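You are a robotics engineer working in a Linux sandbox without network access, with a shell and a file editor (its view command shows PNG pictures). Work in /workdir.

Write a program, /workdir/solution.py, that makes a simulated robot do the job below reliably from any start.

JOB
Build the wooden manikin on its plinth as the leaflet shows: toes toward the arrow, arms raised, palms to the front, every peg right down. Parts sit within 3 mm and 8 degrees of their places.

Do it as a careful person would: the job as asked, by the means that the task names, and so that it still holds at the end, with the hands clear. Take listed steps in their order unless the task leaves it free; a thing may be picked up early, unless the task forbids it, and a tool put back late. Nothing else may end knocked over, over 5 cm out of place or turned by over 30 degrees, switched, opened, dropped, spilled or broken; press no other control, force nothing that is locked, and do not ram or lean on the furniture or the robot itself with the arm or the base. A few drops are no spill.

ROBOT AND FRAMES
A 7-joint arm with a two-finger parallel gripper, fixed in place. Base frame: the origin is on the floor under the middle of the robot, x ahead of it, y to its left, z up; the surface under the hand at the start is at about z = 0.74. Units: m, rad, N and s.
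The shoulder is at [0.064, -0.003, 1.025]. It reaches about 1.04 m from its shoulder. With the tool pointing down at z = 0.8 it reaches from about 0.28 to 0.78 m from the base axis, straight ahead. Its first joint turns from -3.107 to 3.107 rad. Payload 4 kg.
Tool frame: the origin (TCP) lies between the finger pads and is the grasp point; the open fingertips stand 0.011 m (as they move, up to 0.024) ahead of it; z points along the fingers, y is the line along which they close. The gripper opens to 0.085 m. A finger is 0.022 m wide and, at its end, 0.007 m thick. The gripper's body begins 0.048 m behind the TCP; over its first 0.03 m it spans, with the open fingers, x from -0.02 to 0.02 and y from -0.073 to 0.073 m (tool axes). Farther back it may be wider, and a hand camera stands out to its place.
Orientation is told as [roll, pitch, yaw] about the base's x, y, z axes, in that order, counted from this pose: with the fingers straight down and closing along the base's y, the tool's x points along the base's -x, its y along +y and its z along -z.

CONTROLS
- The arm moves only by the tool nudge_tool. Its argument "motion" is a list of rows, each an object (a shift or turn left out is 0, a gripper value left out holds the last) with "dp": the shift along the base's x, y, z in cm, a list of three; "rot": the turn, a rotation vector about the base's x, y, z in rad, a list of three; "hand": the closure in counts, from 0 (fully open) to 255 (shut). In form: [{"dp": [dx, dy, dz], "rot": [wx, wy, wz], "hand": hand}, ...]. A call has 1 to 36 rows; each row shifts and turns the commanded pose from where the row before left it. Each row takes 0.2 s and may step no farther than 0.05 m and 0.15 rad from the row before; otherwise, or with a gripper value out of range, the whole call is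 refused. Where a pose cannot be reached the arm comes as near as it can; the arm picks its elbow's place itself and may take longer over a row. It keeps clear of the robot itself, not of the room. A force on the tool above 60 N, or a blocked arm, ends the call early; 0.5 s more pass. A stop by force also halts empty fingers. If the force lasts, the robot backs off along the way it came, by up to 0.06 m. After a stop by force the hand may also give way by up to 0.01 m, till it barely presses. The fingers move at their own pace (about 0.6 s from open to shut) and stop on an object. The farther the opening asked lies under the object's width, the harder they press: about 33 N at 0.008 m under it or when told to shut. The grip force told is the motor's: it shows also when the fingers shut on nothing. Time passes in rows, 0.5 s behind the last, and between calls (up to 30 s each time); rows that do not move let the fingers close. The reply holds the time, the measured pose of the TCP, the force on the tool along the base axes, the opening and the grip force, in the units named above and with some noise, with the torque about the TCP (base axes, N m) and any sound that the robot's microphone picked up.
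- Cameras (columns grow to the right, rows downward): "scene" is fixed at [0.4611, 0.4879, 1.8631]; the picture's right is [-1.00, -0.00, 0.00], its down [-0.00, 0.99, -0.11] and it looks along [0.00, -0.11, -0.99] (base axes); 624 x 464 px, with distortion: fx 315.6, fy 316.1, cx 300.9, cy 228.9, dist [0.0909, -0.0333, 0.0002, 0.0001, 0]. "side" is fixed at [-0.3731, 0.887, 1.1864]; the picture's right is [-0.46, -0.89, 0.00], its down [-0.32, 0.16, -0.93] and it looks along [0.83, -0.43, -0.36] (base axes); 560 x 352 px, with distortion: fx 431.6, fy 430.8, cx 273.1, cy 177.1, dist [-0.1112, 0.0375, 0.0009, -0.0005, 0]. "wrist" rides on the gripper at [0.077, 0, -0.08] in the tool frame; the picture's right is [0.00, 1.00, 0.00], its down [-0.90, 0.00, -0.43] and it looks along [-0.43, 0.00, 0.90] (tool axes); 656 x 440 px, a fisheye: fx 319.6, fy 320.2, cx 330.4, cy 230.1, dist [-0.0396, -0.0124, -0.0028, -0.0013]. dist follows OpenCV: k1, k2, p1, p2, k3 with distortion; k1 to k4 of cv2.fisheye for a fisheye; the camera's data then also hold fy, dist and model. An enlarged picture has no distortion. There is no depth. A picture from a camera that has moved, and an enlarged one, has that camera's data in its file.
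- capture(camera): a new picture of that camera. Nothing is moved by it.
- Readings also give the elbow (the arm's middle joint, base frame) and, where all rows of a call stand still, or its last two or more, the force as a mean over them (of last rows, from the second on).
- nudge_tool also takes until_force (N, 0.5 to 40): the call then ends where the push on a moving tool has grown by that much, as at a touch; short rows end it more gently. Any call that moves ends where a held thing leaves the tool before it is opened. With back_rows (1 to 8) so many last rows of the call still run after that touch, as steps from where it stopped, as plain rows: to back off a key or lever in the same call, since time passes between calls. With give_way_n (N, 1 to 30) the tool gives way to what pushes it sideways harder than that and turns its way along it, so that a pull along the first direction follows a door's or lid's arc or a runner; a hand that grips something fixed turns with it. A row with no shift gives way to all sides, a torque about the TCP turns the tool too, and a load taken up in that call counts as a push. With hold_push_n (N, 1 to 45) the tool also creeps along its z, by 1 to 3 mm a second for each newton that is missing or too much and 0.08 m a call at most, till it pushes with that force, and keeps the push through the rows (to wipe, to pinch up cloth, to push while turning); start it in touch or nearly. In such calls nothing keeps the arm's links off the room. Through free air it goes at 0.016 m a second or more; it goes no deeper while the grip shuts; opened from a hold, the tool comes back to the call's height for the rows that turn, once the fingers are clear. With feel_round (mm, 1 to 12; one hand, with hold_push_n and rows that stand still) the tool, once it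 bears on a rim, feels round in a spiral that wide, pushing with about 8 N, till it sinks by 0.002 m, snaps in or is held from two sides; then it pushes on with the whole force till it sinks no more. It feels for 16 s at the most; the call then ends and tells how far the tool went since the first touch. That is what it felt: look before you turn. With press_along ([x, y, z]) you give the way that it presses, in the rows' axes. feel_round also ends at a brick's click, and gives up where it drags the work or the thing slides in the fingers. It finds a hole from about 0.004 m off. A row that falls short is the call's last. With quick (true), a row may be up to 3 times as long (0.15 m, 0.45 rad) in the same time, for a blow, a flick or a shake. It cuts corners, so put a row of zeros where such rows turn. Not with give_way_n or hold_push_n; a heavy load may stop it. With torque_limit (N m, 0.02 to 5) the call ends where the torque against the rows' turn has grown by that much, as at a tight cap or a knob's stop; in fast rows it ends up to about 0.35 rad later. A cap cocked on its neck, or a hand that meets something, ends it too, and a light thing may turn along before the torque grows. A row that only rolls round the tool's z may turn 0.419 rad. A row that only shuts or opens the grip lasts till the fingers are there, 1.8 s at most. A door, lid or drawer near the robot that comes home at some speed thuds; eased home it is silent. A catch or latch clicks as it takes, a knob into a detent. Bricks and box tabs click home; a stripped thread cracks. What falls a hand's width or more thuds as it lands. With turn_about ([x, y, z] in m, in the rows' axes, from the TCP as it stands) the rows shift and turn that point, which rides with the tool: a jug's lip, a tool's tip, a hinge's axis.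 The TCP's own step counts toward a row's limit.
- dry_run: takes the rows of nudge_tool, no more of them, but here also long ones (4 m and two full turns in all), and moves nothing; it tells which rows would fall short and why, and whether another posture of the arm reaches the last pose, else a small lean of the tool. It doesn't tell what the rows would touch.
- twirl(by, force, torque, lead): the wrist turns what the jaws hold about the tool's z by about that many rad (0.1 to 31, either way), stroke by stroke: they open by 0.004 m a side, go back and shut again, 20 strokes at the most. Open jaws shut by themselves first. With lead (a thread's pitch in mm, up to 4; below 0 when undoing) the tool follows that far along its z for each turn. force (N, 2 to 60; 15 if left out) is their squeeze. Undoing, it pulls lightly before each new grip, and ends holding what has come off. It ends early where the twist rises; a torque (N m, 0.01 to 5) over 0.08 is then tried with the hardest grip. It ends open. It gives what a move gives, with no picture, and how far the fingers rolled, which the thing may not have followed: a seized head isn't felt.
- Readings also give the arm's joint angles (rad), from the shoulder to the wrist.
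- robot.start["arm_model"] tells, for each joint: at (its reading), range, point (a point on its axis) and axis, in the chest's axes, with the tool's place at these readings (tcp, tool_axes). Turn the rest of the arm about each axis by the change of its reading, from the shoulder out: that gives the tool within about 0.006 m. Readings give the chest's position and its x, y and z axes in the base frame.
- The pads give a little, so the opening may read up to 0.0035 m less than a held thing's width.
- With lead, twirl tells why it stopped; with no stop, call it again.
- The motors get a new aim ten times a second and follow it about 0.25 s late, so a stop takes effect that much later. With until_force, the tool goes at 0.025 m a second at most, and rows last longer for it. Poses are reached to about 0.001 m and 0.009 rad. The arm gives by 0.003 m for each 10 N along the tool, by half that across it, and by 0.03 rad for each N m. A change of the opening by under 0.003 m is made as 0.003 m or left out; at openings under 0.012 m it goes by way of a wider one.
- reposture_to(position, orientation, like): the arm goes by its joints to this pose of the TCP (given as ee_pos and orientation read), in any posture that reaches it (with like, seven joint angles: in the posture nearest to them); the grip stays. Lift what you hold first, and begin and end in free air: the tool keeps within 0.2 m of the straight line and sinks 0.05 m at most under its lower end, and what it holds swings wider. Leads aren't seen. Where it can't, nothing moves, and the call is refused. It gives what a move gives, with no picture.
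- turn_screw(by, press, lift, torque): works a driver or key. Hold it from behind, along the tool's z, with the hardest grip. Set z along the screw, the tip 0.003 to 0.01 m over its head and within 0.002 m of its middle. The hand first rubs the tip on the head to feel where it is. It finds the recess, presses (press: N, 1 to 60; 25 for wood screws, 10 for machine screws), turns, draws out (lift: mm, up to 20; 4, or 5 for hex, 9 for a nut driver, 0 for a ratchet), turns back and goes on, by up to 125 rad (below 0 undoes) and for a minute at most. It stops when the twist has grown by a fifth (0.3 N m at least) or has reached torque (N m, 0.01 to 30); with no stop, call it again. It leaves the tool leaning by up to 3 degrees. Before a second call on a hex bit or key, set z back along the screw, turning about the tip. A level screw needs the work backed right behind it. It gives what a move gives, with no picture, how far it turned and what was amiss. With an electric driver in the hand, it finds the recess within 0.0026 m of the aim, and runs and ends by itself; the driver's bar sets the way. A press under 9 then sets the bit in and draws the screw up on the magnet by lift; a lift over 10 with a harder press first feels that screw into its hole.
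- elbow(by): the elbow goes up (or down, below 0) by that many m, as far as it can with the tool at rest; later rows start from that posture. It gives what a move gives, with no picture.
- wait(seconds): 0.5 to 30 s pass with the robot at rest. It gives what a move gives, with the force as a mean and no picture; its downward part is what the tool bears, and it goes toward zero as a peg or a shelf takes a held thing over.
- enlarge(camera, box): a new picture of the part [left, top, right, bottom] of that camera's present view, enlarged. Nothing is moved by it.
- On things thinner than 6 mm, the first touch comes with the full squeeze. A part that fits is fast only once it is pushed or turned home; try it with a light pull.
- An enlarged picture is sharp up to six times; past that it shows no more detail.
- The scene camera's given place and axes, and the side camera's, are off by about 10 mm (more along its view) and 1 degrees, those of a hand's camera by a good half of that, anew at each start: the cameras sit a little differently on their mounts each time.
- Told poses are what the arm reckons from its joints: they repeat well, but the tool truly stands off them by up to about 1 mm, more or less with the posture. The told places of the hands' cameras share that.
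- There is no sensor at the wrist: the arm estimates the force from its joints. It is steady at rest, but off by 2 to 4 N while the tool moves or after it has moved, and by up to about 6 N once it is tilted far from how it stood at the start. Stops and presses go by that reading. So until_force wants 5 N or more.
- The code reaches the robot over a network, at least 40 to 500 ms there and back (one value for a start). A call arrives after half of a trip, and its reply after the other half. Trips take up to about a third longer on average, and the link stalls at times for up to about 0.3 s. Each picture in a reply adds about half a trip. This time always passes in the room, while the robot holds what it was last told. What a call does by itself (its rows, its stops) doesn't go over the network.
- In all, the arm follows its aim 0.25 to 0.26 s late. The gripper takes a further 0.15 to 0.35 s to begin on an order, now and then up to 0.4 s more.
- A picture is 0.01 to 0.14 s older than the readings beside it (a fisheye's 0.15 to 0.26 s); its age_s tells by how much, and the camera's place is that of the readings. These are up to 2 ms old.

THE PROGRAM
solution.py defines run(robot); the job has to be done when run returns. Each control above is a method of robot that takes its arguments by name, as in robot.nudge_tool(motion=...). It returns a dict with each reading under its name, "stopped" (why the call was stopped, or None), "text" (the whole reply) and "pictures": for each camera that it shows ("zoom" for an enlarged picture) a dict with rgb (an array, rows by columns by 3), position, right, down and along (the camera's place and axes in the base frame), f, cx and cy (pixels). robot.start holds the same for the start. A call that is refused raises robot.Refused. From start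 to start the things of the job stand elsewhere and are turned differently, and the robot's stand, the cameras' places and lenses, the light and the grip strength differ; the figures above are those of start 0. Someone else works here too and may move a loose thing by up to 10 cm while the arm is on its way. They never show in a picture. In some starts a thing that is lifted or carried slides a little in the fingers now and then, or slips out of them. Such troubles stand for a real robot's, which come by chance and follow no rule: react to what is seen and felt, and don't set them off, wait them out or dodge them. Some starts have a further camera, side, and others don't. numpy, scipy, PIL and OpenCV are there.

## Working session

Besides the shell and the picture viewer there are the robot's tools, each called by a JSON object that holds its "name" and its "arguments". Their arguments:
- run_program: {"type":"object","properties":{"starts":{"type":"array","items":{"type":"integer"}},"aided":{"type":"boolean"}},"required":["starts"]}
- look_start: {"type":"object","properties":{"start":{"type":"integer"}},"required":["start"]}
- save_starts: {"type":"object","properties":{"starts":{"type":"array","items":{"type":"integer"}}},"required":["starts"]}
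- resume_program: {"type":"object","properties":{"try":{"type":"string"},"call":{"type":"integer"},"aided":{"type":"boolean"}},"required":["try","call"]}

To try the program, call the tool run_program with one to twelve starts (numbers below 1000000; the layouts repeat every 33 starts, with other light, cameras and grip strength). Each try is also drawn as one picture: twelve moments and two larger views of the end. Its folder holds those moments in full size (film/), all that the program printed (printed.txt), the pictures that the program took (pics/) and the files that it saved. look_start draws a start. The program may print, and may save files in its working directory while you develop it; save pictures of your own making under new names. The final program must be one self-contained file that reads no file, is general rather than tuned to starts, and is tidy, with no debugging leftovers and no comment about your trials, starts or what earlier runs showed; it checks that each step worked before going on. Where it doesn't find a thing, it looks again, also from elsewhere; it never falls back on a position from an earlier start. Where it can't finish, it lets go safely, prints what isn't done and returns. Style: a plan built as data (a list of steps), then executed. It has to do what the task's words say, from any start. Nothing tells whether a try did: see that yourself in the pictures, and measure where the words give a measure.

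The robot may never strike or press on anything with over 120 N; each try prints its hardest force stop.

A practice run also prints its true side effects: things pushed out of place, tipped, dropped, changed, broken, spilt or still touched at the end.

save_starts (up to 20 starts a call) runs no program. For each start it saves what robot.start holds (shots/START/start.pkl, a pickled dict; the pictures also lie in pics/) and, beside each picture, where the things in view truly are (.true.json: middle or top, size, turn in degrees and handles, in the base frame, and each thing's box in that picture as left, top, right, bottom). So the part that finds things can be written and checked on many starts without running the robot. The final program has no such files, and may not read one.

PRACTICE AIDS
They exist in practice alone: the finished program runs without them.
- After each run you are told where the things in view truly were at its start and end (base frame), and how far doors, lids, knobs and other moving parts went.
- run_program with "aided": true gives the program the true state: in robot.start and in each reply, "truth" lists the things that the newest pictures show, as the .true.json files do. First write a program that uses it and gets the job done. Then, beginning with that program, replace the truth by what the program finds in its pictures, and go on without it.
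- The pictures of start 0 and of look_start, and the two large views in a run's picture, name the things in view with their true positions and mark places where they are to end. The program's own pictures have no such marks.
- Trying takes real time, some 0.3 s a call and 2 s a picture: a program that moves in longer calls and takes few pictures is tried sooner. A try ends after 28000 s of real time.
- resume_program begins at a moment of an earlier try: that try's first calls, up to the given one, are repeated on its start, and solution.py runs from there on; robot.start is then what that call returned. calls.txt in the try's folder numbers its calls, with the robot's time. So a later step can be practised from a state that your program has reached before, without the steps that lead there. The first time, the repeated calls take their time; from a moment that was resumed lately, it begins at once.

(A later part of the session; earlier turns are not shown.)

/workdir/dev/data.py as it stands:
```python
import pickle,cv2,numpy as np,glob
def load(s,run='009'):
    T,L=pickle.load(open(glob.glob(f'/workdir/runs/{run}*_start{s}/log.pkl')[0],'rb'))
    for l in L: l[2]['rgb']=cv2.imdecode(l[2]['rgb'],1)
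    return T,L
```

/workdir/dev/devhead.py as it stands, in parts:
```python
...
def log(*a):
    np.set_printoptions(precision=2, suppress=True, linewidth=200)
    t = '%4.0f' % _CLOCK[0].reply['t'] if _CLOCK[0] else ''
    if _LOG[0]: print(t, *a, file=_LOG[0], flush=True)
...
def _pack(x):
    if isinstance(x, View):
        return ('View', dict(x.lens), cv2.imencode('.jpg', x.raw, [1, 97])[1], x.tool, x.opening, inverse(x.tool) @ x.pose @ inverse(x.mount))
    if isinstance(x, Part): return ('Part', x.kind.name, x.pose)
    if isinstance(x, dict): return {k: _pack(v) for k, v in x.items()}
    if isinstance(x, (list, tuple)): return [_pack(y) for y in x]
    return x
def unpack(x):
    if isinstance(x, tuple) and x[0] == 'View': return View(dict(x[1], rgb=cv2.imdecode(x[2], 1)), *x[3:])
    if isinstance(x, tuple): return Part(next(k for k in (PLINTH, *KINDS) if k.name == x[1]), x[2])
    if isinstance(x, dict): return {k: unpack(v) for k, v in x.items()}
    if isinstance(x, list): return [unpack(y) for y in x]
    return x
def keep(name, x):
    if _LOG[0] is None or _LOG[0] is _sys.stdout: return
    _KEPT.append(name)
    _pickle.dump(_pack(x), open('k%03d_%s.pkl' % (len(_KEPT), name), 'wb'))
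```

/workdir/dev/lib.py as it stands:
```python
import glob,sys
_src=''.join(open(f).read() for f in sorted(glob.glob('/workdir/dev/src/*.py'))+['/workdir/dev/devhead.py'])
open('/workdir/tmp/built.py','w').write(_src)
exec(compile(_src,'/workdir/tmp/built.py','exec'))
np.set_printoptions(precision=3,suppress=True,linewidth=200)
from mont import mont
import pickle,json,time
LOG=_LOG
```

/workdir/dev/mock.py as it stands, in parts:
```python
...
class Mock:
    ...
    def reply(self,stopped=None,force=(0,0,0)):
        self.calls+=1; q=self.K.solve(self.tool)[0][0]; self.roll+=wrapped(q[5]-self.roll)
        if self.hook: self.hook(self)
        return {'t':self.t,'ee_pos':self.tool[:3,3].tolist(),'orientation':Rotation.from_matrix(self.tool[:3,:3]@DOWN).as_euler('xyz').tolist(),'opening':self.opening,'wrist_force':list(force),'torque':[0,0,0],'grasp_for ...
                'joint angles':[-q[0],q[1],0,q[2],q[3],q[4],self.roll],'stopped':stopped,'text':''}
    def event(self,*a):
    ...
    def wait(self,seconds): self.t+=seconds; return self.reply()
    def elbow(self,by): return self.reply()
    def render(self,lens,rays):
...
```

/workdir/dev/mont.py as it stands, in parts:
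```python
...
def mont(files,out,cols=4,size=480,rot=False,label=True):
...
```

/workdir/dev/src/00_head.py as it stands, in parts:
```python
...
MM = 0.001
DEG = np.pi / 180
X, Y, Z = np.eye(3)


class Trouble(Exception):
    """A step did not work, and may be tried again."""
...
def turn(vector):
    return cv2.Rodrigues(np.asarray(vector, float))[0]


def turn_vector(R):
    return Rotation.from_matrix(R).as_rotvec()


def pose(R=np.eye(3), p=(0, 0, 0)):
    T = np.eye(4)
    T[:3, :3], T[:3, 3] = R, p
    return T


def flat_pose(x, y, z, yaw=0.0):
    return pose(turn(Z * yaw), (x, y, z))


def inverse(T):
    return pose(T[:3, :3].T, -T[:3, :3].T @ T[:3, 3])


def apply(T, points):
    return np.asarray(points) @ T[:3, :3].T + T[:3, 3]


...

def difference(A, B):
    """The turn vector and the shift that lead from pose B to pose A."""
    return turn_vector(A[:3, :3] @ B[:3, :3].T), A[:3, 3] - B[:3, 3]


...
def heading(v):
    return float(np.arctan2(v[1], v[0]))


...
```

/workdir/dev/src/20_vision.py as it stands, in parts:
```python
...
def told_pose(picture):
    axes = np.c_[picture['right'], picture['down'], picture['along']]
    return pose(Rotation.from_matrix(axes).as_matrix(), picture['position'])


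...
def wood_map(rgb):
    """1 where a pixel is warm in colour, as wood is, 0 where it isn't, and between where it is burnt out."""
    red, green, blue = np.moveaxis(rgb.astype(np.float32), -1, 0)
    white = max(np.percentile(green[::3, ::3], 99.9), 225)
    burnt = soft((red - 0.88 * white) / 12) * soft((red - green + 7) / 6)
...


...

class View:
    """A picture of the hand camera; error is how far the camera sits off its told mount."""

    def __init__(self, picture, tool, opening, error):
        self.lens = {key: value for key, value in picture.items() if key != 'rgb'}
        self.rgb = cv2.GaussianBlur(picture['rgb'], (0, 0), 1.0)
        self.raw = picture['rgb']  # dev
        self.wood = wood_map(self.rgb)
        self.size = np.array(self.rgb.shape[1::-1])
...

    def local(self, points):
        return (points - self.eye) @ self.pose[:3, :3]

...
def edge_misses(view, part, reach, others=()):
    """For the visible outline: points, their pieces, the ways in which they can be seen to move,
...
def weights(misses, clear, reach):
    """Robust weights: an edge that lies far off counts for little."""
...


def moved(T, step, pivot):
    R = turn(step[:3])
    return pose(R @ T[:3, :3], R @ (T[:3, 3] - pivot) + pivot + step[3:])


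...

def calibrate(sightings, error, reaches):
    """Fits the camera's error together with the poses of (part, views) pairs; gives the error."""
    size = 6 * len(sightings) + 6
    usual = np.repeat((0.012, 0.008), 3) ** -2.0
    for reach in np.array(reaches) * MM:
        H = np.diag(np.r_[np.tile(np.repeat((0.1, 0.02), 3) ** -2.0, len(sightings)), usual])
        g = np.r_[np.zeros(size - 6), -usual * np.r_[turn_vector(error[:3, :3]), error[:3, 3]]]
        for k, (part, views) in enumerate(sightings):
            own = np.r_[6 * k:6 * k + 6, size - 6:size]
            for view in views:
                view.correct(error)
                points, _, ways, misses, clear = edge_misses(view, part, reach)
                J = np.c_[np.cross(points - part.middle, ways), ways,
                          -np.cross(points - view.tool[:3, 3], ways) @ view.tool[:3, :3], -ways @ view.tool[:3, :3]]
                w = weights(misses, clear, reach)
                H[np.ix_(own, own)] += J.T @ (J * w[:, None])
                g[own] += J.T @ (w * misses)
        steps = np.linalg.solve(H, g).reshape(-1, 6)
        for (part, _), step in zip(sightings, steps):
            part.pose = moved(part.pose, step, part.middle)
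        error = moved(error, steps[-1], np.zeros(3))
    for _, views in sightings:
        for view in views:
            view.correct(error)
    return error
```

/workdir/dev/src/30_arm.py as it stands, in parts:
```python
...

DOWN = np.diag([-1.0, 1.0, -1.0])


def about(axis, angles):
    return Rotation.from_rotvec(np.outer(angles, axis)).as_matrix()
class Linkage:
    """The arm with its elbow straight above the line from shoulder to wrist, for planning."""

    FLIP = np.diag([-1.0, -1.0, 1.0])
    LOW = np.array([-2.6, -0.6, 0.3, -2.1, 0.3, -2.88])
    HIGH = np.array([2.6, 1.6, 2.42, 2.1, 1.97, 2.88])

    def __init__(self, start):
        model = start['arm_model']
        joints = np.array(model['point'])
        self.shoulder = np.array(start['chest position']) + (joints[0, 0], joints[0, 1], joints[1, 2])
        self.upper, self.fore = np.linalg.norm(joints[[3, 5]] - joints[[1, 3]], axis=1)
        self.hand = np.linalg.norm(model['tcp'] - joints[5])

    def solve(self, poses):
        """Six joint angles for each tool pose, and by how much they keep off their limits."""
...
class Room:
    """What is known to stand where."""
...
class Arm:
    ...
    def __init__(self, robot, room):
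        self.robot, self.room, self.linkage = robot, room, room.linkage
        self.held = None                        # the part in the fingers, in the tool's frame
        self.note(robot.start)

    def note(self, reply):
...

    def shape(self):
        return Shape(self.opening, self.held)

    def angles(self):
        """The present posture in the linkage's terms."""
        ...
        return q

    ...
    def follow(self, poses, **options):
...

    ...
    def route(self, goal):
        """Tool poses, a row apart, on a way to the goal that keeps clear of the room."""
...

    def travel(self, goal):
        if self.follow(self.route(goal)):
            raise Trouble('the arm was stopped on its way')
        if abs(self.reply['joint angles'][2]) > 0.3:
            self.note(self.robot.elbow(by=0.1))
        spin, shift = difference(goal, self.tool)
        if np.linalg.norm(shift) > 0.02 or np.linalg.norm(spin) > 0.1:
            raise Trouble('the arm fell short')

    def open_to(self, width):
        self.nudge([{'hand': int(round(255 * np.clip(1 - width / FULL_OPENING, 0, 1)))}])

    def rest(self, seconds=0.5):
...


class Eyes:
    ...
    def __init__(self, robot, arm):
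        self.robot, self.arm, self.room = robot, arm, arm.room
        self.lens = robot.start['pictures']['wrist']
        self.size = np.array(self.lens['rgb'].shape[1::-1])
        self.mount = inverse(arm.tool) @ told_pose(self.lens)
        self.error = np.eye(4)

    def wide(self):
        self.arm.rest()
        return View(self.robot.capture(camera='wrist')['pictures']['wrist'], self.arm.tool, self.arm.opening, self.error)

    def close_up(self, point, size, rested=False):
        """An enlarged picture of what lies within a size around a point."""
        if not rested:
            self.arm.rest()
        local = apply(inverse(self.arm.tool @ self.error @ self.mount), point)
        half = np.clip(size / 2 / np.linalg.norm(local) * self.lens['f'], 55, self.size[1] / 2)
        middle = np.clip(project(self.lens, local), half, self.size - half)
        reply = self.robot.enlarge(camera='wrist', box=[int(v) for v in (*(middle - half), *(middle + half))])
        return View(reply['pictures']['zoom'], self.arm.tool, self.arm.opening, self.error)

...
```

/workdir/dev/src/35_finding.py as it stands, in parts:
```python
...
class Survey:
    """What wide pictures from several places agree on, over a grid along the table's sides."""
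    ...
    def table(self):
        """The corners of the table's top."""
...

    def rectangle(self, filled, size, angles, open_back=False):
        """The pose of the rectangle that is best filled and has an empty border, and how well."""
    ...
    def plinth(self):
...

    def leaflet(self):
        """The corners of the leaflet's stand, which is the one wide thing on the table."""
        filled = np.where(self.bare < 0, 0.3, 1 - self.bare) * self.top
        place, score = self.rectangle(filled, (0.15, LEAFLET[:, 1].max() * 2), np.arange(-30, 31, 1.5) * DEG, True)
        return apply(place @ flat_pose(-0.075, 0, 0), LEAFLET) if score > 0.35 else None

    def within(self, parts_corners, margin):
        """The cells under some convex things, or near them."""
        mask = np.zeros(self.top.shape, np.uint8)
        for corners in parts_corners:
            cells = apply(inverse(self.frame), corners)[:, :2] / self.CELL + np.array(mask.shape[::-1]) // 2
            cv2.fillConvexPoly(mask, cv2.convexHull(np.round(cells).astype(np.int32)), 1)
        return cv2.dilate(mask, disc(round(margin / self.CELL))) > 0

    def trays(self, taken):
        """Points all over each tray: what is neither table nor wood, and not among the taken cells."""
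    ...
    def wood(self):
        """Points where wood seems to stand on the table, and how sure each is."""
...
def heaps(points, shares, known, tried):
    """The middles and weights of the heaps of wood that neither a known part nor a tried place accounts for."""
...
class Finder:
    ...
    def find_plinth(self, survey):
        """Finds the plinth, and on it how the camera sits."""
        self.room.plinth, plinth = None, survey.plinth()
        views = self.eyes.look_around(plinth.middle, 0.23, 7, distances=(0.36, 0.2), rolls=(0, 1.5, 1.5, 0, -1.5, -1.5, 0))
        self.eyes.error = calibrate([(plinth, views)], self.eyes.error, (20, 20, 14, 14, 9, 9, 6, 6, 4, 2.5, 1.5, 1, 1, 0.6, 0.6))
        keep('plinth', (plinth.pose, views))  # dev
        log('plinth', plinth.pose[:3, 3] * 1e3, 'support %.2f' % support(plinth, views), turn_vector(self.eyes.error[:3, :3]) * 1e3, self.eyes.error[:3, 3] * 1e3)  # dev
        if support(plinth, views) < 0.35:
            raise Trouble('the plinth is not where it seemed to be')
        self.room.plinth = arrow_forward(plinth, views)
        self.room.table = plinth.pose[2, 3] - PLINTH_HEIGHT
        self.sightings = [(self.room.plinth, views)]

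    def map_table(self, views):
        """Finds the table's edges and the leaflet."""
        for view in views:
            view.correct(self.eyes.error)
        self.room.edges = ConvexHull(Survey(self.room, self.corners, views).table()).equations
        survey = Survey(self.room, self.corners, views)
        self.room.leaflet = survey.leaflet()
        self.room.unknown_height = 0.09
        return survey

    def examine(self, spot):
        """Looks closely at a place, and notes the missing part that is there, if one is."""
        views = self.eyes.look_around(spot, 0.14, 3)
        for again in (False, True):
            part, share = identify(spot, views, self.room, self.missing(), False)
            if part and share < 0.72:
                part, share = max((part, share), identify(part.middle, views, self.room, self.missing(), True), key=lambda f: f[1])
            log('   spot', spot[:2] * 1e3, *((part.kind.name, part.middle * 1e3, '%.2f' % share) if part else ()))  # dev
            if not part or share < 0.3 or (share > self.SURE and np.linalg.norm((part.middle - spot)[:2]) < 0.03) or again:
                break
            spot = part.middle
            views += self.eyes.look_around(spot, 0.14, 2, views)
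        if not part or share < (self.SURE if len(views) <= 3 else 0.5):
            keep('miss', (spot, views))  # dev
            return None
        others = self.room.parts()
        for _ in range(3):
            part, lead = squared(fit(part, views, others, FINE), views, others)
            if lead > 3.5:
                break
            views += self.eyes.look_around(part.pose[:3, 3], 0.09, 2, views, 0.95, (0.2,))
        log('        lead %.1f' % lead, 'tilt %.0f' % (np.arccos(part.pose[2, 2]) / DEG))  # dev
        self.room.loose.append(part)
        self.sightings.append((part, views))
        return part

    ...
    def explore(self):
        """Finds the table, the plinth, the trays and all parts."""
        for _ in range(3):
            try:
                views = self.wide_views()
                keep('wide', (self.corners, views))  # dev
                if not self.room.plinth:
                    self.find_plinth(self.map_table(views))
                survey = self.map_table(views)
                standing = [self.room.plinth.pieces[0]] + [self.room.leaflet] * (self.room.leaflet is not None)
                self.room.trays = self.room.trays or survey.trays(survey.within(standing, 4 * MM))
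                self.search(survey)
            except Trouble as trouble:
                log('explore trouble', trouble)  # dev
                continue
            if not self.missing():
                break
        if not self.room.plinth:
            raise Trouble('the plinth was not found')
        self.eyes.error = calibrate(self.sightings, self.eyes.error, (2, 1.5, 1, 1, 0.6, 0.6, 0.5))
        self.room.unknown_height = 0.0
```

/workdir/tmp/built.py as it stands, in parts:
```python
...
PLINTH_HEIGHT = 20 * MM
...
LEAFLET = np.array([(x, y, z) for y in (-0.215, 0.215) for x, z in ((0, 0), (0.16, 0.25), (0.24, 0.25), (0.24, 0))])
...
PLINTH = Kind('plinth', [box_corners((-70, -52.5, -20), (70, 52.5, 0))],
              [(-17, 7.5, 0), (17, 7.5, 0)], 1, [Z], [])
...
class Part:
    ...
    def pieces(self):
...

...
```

```bash
cd /workdir/dev; python3 - <<'EOF'
s=open('src/20_vision.py').read()
a=s.index('class View:'); b=s.index("    def local(self, points):")
s=s[:a]+'''class Posture:
    """The arm at one moment. Its errors are the camera's turn and shift on its mount, and five joints' zeros."""

    USUAL_ERRORS = np.repeat((0.012, 0.008, 0.0015), (3, 3, 5))

    def __init__(self, reply, model):
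        self.told = pose(Rotation.from_euler('xyz', reply['orientation']).as_matrix() @ DOWN, reply['ee_pos'])
        self.opening = reply['opening']
        T, motions = pose(p=reply['chest position']), []
        for at, point, axis, angle in zip(model['at'], model['point'], np.array(model['axis']), reply['joint angles']):
            motions.append(np.r_[T[:3, :3] @ axis, np.cross(T[:3, :3] @ axis, self.told[:3, 3] - apply(T, point))])
            R = turn(axis * (angle - at))
            T = T @ pose(R, point - R @ point)
        self.motions = np.transpose(motions[1:6])

    def tool(self, errors):
        return moved(self.told, self.motions @ errors[6:], self.told[:3, 3])

    def camera(self, errors, mount):
        return self.tool(errors) @ pose(turn(errors[:3]), errors[3:6]) @ mount


class View:
    """A picture of the hand camera."""

    def __init__(self, picture, posture, errors):
        self.lens = {key: value for key, value in picture.items() if key != 'rgb'}
        self.rgb = cv2.GaussianBlur(picture['rgb'], (0, 0), 1.0)
        self.raw = picture['rgb']  # dev
        self.wood = wood_map(self.rgb)
        self.size = np.array(self.rgb.shape[1::-1])
        self.posture, self.opening = posture, posture.opening
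        self.mount = inverse(posture.told) @ told_pose(picture)
        self.correct(errors)

    def correct(self, errors):
        self.errors = errors  # dev
        self.tool, self.pose = self.posture.tool(errors), self.posture.camera(errors, self.mount)
        self.eye = self.pose[:3, 3]

'''+s[b:]
a=s.index("def calibrate(")
s=s[:a]+'''def calibrate(sightings, errors, reaches):
    """Fits the arm's errors together with the poses of (part, views) pairs; gives the errors."""
    size = 6 * len(sightings)
    for reach in np.array(reaches) * MM:
        H = np.diag(np.r_[np.tile(np.repeat((0.1, 0.02), 3), len(sightings)), Posture.USUAL_ERRORS] ** -2.0)
        g = np.r_[np.zeros(size), -errors / Posture.USUAL_ERRORS ** 2]
        for k, (part, views) in enumerate(sightings):
            own = np.r_[6 * k:6 * k + 6, size:len(g)]
            for view in views:
                view.correct(errors)
                points, _, ways, misses, clear = edge_misses(view, part, reach)
                tool = -np.c_[np.cross(points - view.tool[:3, 3], ways), ways]
                J = np.c_[np.cross(points - part.middle, ways), ways,
                          tool @ np.kron(np.eye(2), view.tool[:3, :3]), tool @ view.posture.motions]
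                w = weights(misses, clear, reach) * 100 / max(len(points), 100)
                H[np.ix_(own, own)] += J.T @ (J * w[:, None])
                g[own] += J.T @ (w * misses)
        steps = np.linalg.solve(H, g)
        for (part, _), step in zip(sightings, steps[:size].reshape(-1, 6)):
            part.pose = moved(part.pose, step, part.middle)
        errors = errors + steps[size:]
    for _, views in sightings:
        for view in views:
            view.correct(errors)
    return errors
'''
mv=s[s.index("def moved("):s.index("WIDE = ")]
s=s.replace(mv,'')
open('src/20_vision.py','w').write(s)
h=open('src/00_head.py').read()
h=h.replace("def difference(",mv.replace("def moved(T, step, pivot):\n",'def moved(T, step, pivot):\n    """A pose turned about a pivot by a step\'s first half, and shifted by its second."""\n')+"def difference(")
h=h.replace("X, Y, Z = np.eye(3)\n","X, Y, Z = np.eye(3)\nDOWN = np.diag([-1.0, 1.0, -1.0])\n")
open('src/00_head.py','w').write(h)

s=open('src/30_arm.py').read()
s=s.replace("DOWN = np.diag([-1.0, 1.0, -1.0])\n\n\n","")
s=s.replace("LOW = np.array([-2.6, -0.6,","LOW = np.array([-1.7, -0.35,").replace("HIGH = np.array([2.6, 1.6,","HIGH = np.array([1.62, 1.6,")
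a=s.index("        self.note(robot.start)\n"); b=s.index("    def shape(self):")
s=s[:a]+'''        self.errors = np.zeros(11)
        self.note(robot.start)

    def note(self, reply):
        self.reply = reply
        self.posture = Posture(reply, self.robot.start['arm_model'])
        self.opening = reply['opening']
        self.force = np.array(reply['wrist_force'])
        return reply.get('stopped')

    @property
    def tool(self):
        return self.posture.tool(self.errors)

'''+s[b:]
a=s.index("    def travel(self, goal):"); b=s.index("    def open_to(")
s=s[:a]+'''    def raise_elbow(self):
        """Brings the elbow back over the line from shoulder to wrist, with the tool at rest."""
        like = np.insert(self.angles(), 2, 0.0).tolist()
        try:
            self.note(self.robot.reposture_to(position=self.reply['ee_pos'], orientation=self.reply['orientation'], like=like))
        except self.robot.Refused:
            log('      reposture refused', like, self.reply['joint angles'])  # dev
            pass

    def travel(self, goal):
        for _ in range(3):
            if self.follow(self.route(goal)):
                raise Trouble('the arm was stopped on its way')
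            spin, shift = difference(goal, self.tool)
            there = np.linalg.norm(shift) < 0.01 and np.linalg.norm(spin) < 0.05
            if not there: log('      short', shift * 1e3, spin, self.reply['joint angles'], self.linkage.solve(goal)[0], self.reply['text'][-200:])  # dev
            if abs(self.reply['joint angles'][2]) > 0.2 or not there:
                self.raise_elbow()
            if there:
                return
        raise Trouble('the arm fell short')

'''+s[b:]
s=s.replace('''        self.mount = inverse(arm.tool) @ told_pose(self.lens)
        self.error = np.eye(4)
''','''        self.mount = inverse(arm.posture.told) @ told_pose(self.lens)
''')
s=s.replace("self.arm.tool, self.arm.opening, self.error)","self.arm.posture, self.arm.errors)")
s=s.replace("inverse(self.arm.tool @ self.error @ self.mount)","inverse(self.arm.posture.camera(self.arm.errors, self.mount))")
open('src/30_arm.py','w').write(s)

s=open('src/35_finding.py').read()
s=s.replace("self.eyes.error = calibrate([(plinth, views)], self.eyes.error, (20, 20, 14, 14, 9, 9, 6, 6, 4, 2.5, 1.5, 1, 1, 0.6, 0.6))",
 "self.arm.errors = calibrate([(plinth, views)], self.arm.errors, np.repeat((20, 14, 9, 6, 3, 2, 2, 1.5, 1, 0.6), 2))")
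s=s.replace("turn_vector(self.eyes.error[:3, :3]) * 1e3, self.eyes.error[:3, 3] * 1e3)","self.arm.errors * 1e3)")
s=s.replace("view.correct(self.eyes.error)","view.correct(self.arm.errors)")
s=s.replace("        self.eyes.error = calibrate(self.sightings, self.eyes.error, (2, 1.5, 1, 1, 0.6, 0.6, 0.5))\n","        self.arm.errors = calibrate(self.sightings, self.arm.errors, (1.5, 1, 0.6, 0.6, 0.5))\n        self.room.table = self.room.plinth.pose[2, 3] - PLINTH_HEIGHT\n        self.sightings = None\n")
s=s.replace("        self.sightings.append((part, views))\n","""        if self.sightings:
            self.sightings.append((part, views))
            self.arm.errors = calibrate(self.sightings, self.arm.errors, (1.5, 1, 0.6))
""")
a=s.index("        place, score = self.rectangle(filled, (0.15"); b=s.index("    def within(")
s=s[:a]+'''        found = [self.rectangle(filled * (apply(inverse(self.frame), self.grid)[..., 0] * np.cos(way) > -0.05),
                                (0.15, 2 * LEAFLET[:, 1].max()), way + np.arange(-30, 31, 1.5) * DEG, True) for way in (0, np.pi)]
        place, score = max(found, key=lambda f: f[1])
        log('leaflet', [round(float(f[1]), 2) for f in found], place[:2, 3], heading(place[:3, 0]) / DEG)  # dev
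        return apply(place @ flat_pose(-0.075, 0, 0), LEAFLET) if score > 0.35 else None

'''+s[b:]
s=s.replace("        self.room.table = self.room.plinth.pose[2, 3] - PLINTH_HEIGHT\n        self.sightings = None\n","        self.room.table = self.room.plinth.pose[2, 3] - PLINTH_HEIGHT\n        keep('sight', self.sightings)  # dev\n        self.sightings = None\n")
open('src/35_finding.py','w').write(s)

s=open('devhead.py').read()
s=s.replace("x.tool, x.opening, inverse(x.tool) @ x.pose @ inverse(x.mount))","vars(x.posture), x.errors)")
s=s.replace("    if isinstance(x, tuple) and x[0] == 'View': return View(dict(x[1], rgb=cv2.imdecode(x[2], 1)), *x[3:])\n","""    if isinstance(x, tuple) and x[0] == 'View':
        p = Posture.__new__(Posture)
        if len(x) == 6: vars(p).update(told=x[3], opening=x[4], motions=np.zeros((6, 5))); e = np.r_[turn_vector(x[5][:3, :3]), x[5][:3, 3], np.zeros(5)]
        else: vars(p).update(x[3]); e = x[4]
        return View(dict(x[1], rgb=cv2.imdecode(x[2], 1)), p, e)
""")
open('devhead.py','w').write(s)
s=open('mock.py').read()
s=s.replace("'joint angles':[-q[0],","'chest position':self.start['chest position'],'joint angles':[q[0],")
s=s.replace("    def elbow(self,by): return self.reply()","    def reposture_to(self,**k): self.aim=self.tool.copy(); return self.reply()")
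open('mock.py','w').write(s)
EOF
cd /workdir; cat > tmp/l.py <<'EOF'
import sys; sys.path.insert(0,'/workdir/dev')
from dv import *
import glob
LOG[0]=sys.stdout; ims=[]
for d in sys.argv[1:]:
    s=int(d.split('start')[1]); st=pickle.load(open(f'/workdir/shots/{s}/start.pkl','rb'))
    C,V=unpack(pickle.load(open(sorted(glob.glob(f'/workdir/runs/{d}/k*wide.pkl'))[0],'rb')))
    f=glob.glob(f'/workdir/runs/{d}/k*plinth.pkl')
    room=Room(Linkage(st))
    if f:
        P,W=unpack(pickle.load(open(f[0],'rb'))); p=Part(PLINTH,P); e=calibrate([(p,W)],W[0].errors,(2,2,1.5,1.5,1,1,.6)); room.plinth=p
        for v in V: v.correct(e)
    t0=time.time(); room.edges=ConvexHull(Survey(room,C,V).table()).equations; S=Survey(room,C,V); room.leaflet=S.leaflet()
    p=room.plinth or S.plinth(); room.plinth=p; taken=S.within([p.pieces[0],room.leaflet],.004); tr=S.trays(taken); pts,sh=S.wood(); H=heaps(pts,sh,[p],[]); print(d,len(V),len(tr),[int(h[1]) for h in H],time.time()-t0)
    im=np.dstack([np.clip(S.bare,0,1)*200,S.top*60,taken*150]).astype(np.uint8)
    def px(P): return np.clip(np.round(apply(inverse(S.frame),P)[...,:2]/S.CELL+np.array(S.top.shape[::-1])//2).astype(int),0,np.array(S.top.shape[::-1])-1)
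    for t in tr: u=px(t); im[u[:,1],u[:,0]]=(160,160,160)
    o=np.argsort(sh); u=px(pts[o]); im[u[:,1],u[:,0]]=np.outer(.4+sh[o],(0,180,230)).clip(0,255)
    im=cv2.resize(im,None,fx=1.5,fy=1.5,interpolation=cv2.INTER_NEAREST)
    for q,w in H: cv2.circle(im,tuple((px(q)*1.5).astype(int)),12,(0,0,255))
    ims.append(cv2.resize(np.rot90(im)[:,::-1].copy(),(750,400)))
ims+=[ims[0]*0]*(len(ims)%2); cv2.imwrite('/workdir/tmp/a.png',np.vstack([np.hstack(ims[i:i+2]) for i in range(0,len(ims),2)]))
EOF
python3 tmp/l.py 014_start0 014_start14 014_start22 014_start30
```

```text
 leaflet [0.89, 0.6] [0.51 0.82] 45.76390521368891
014_start0 9 3 [669, 579, 386, 379, 335, 301, 222, 217, 187, 183, 122, 116, 86, 85, 80, 60, 55, 42, 32, 30] 4.963716268539429
 leaflet [0.89, 0.57] [0.48 0.82] 45.000011718462375
014_start14 9 3 [662, 412, 240, 231, 215, 207, 165, 139, 139, 130, 128, 99, 53, 48, 44, 38, 29, 27, 25, 18] 3.9711124897003174
 leaflet [0.95, 0.55] [0.34 0.82] 46.50000344959066
014_start22 9 3 [796, 649, 403, 373, 360, 324, 310, 288, 251, 248, 222, 103, 98, 80, 77, 68, 60, 58, 52, 51] 4.085554599761963
 leaflet [0.56, 0.94] [ 0.35 -0.25] -178.72696228333504
014_start30 9 3 [758, 589, 536, 461, 359, 325, 324, 314, 299, 287, 259, 237, 236, 223, 201, 201, 162, 114, 75, 72] 4.519297122955322
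```

View /workdir/tmp/a.png

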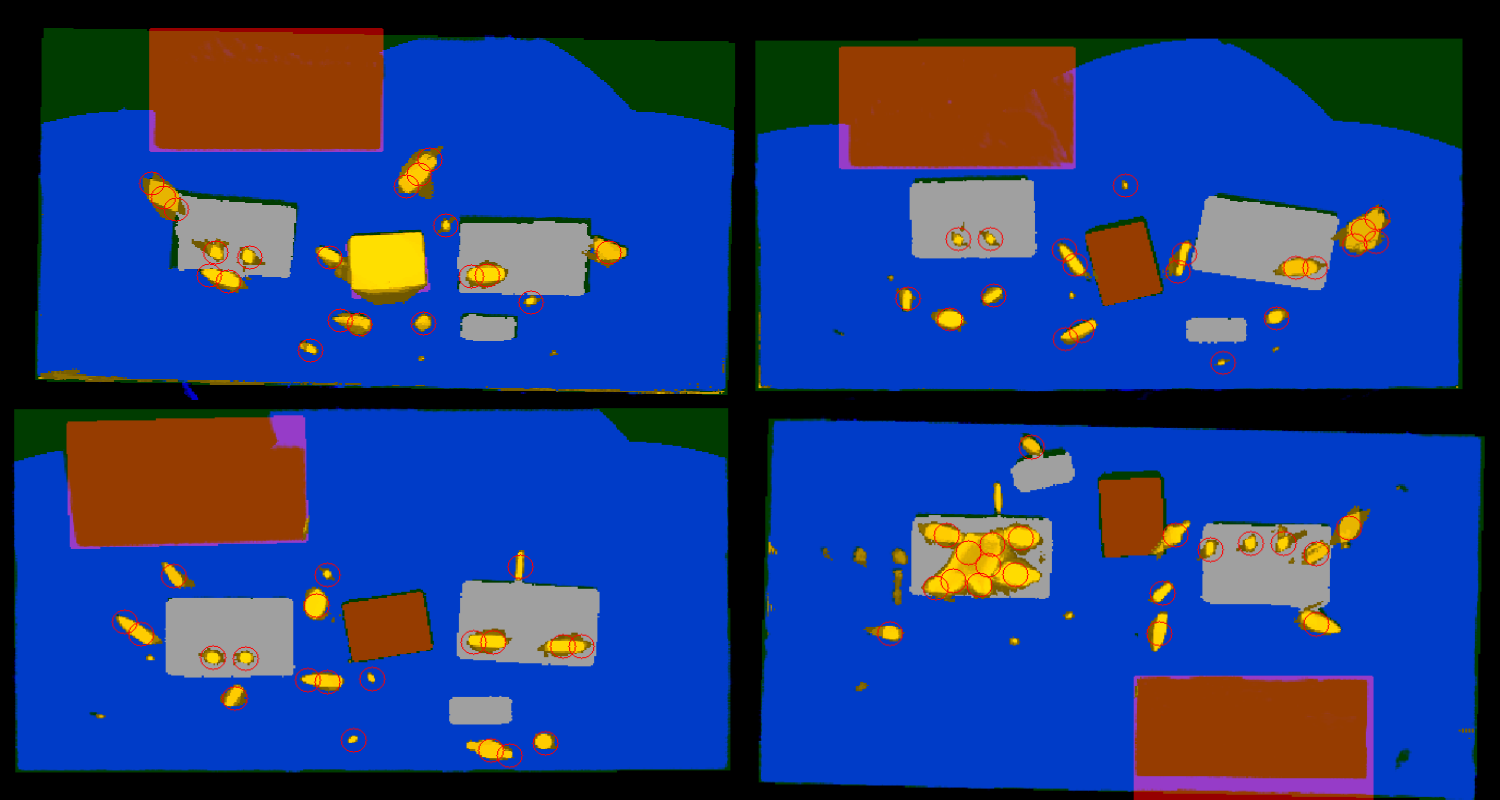

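```bash
cd /workdir; cat > tmp/m2.py <<'EOF'
import sys; sys.path.insert(0,'/workdir/dev')
from dv import *
import glob
F=sorted(glob.glob(f'/workdir/runs/{sys.argv[1]}/k*miss.pkl')); ims=[]
for i in map(int,sys.argv[2:]):
    spot,V=unpack(pickle.load(open(F[i],'rb')))
    ims+=[v.rgb[...,::-1].copy() for v in V[:3]]+[np.dstack([v.wood*255]*3).astype(np.uint8) for v in V[:3]]
    v=V[0]; print(i,spot,[tuple(int(c) for c in v.rgb[y,x]) for y,x in ((328,328),(150,328),(500,328),(328,150),(328,500))])
mont(ims,'/workdir/tmp/a.png',6,260)
EOF
python3 tmp/m2.py 014_start30 0 1 5 7 10
```

```text
0 [0.605 0.197 0.782] [(183, 141, 99), (124, 116, 107), (44, 44, 50), (152, 143, 134), (170, 159, 151)]
1 [0.59  0.264 0.764] [(236, 221, 205), (228, 212, 199), (102, 95, 92), (43, 72, 77), (255, 255, 243)]
5 [0.489 0.422 0.772] [(136, 124, 91), (176, 241, 235), (97, 144, 144), (76, 123, 127), (77, 109, 112)]
7 [0.67  0.247 0.764] [(250, 236, 220), (71, 70, 74), (141, 132, 123), (254, 248, 233), (55, 81, 85)]
10 [ 0.681 -0.228  0.786] [(66, 63, 65), (81, 79, 84), (117, 112, 113), (62, 100, 105), (101, 98, 98)]
```

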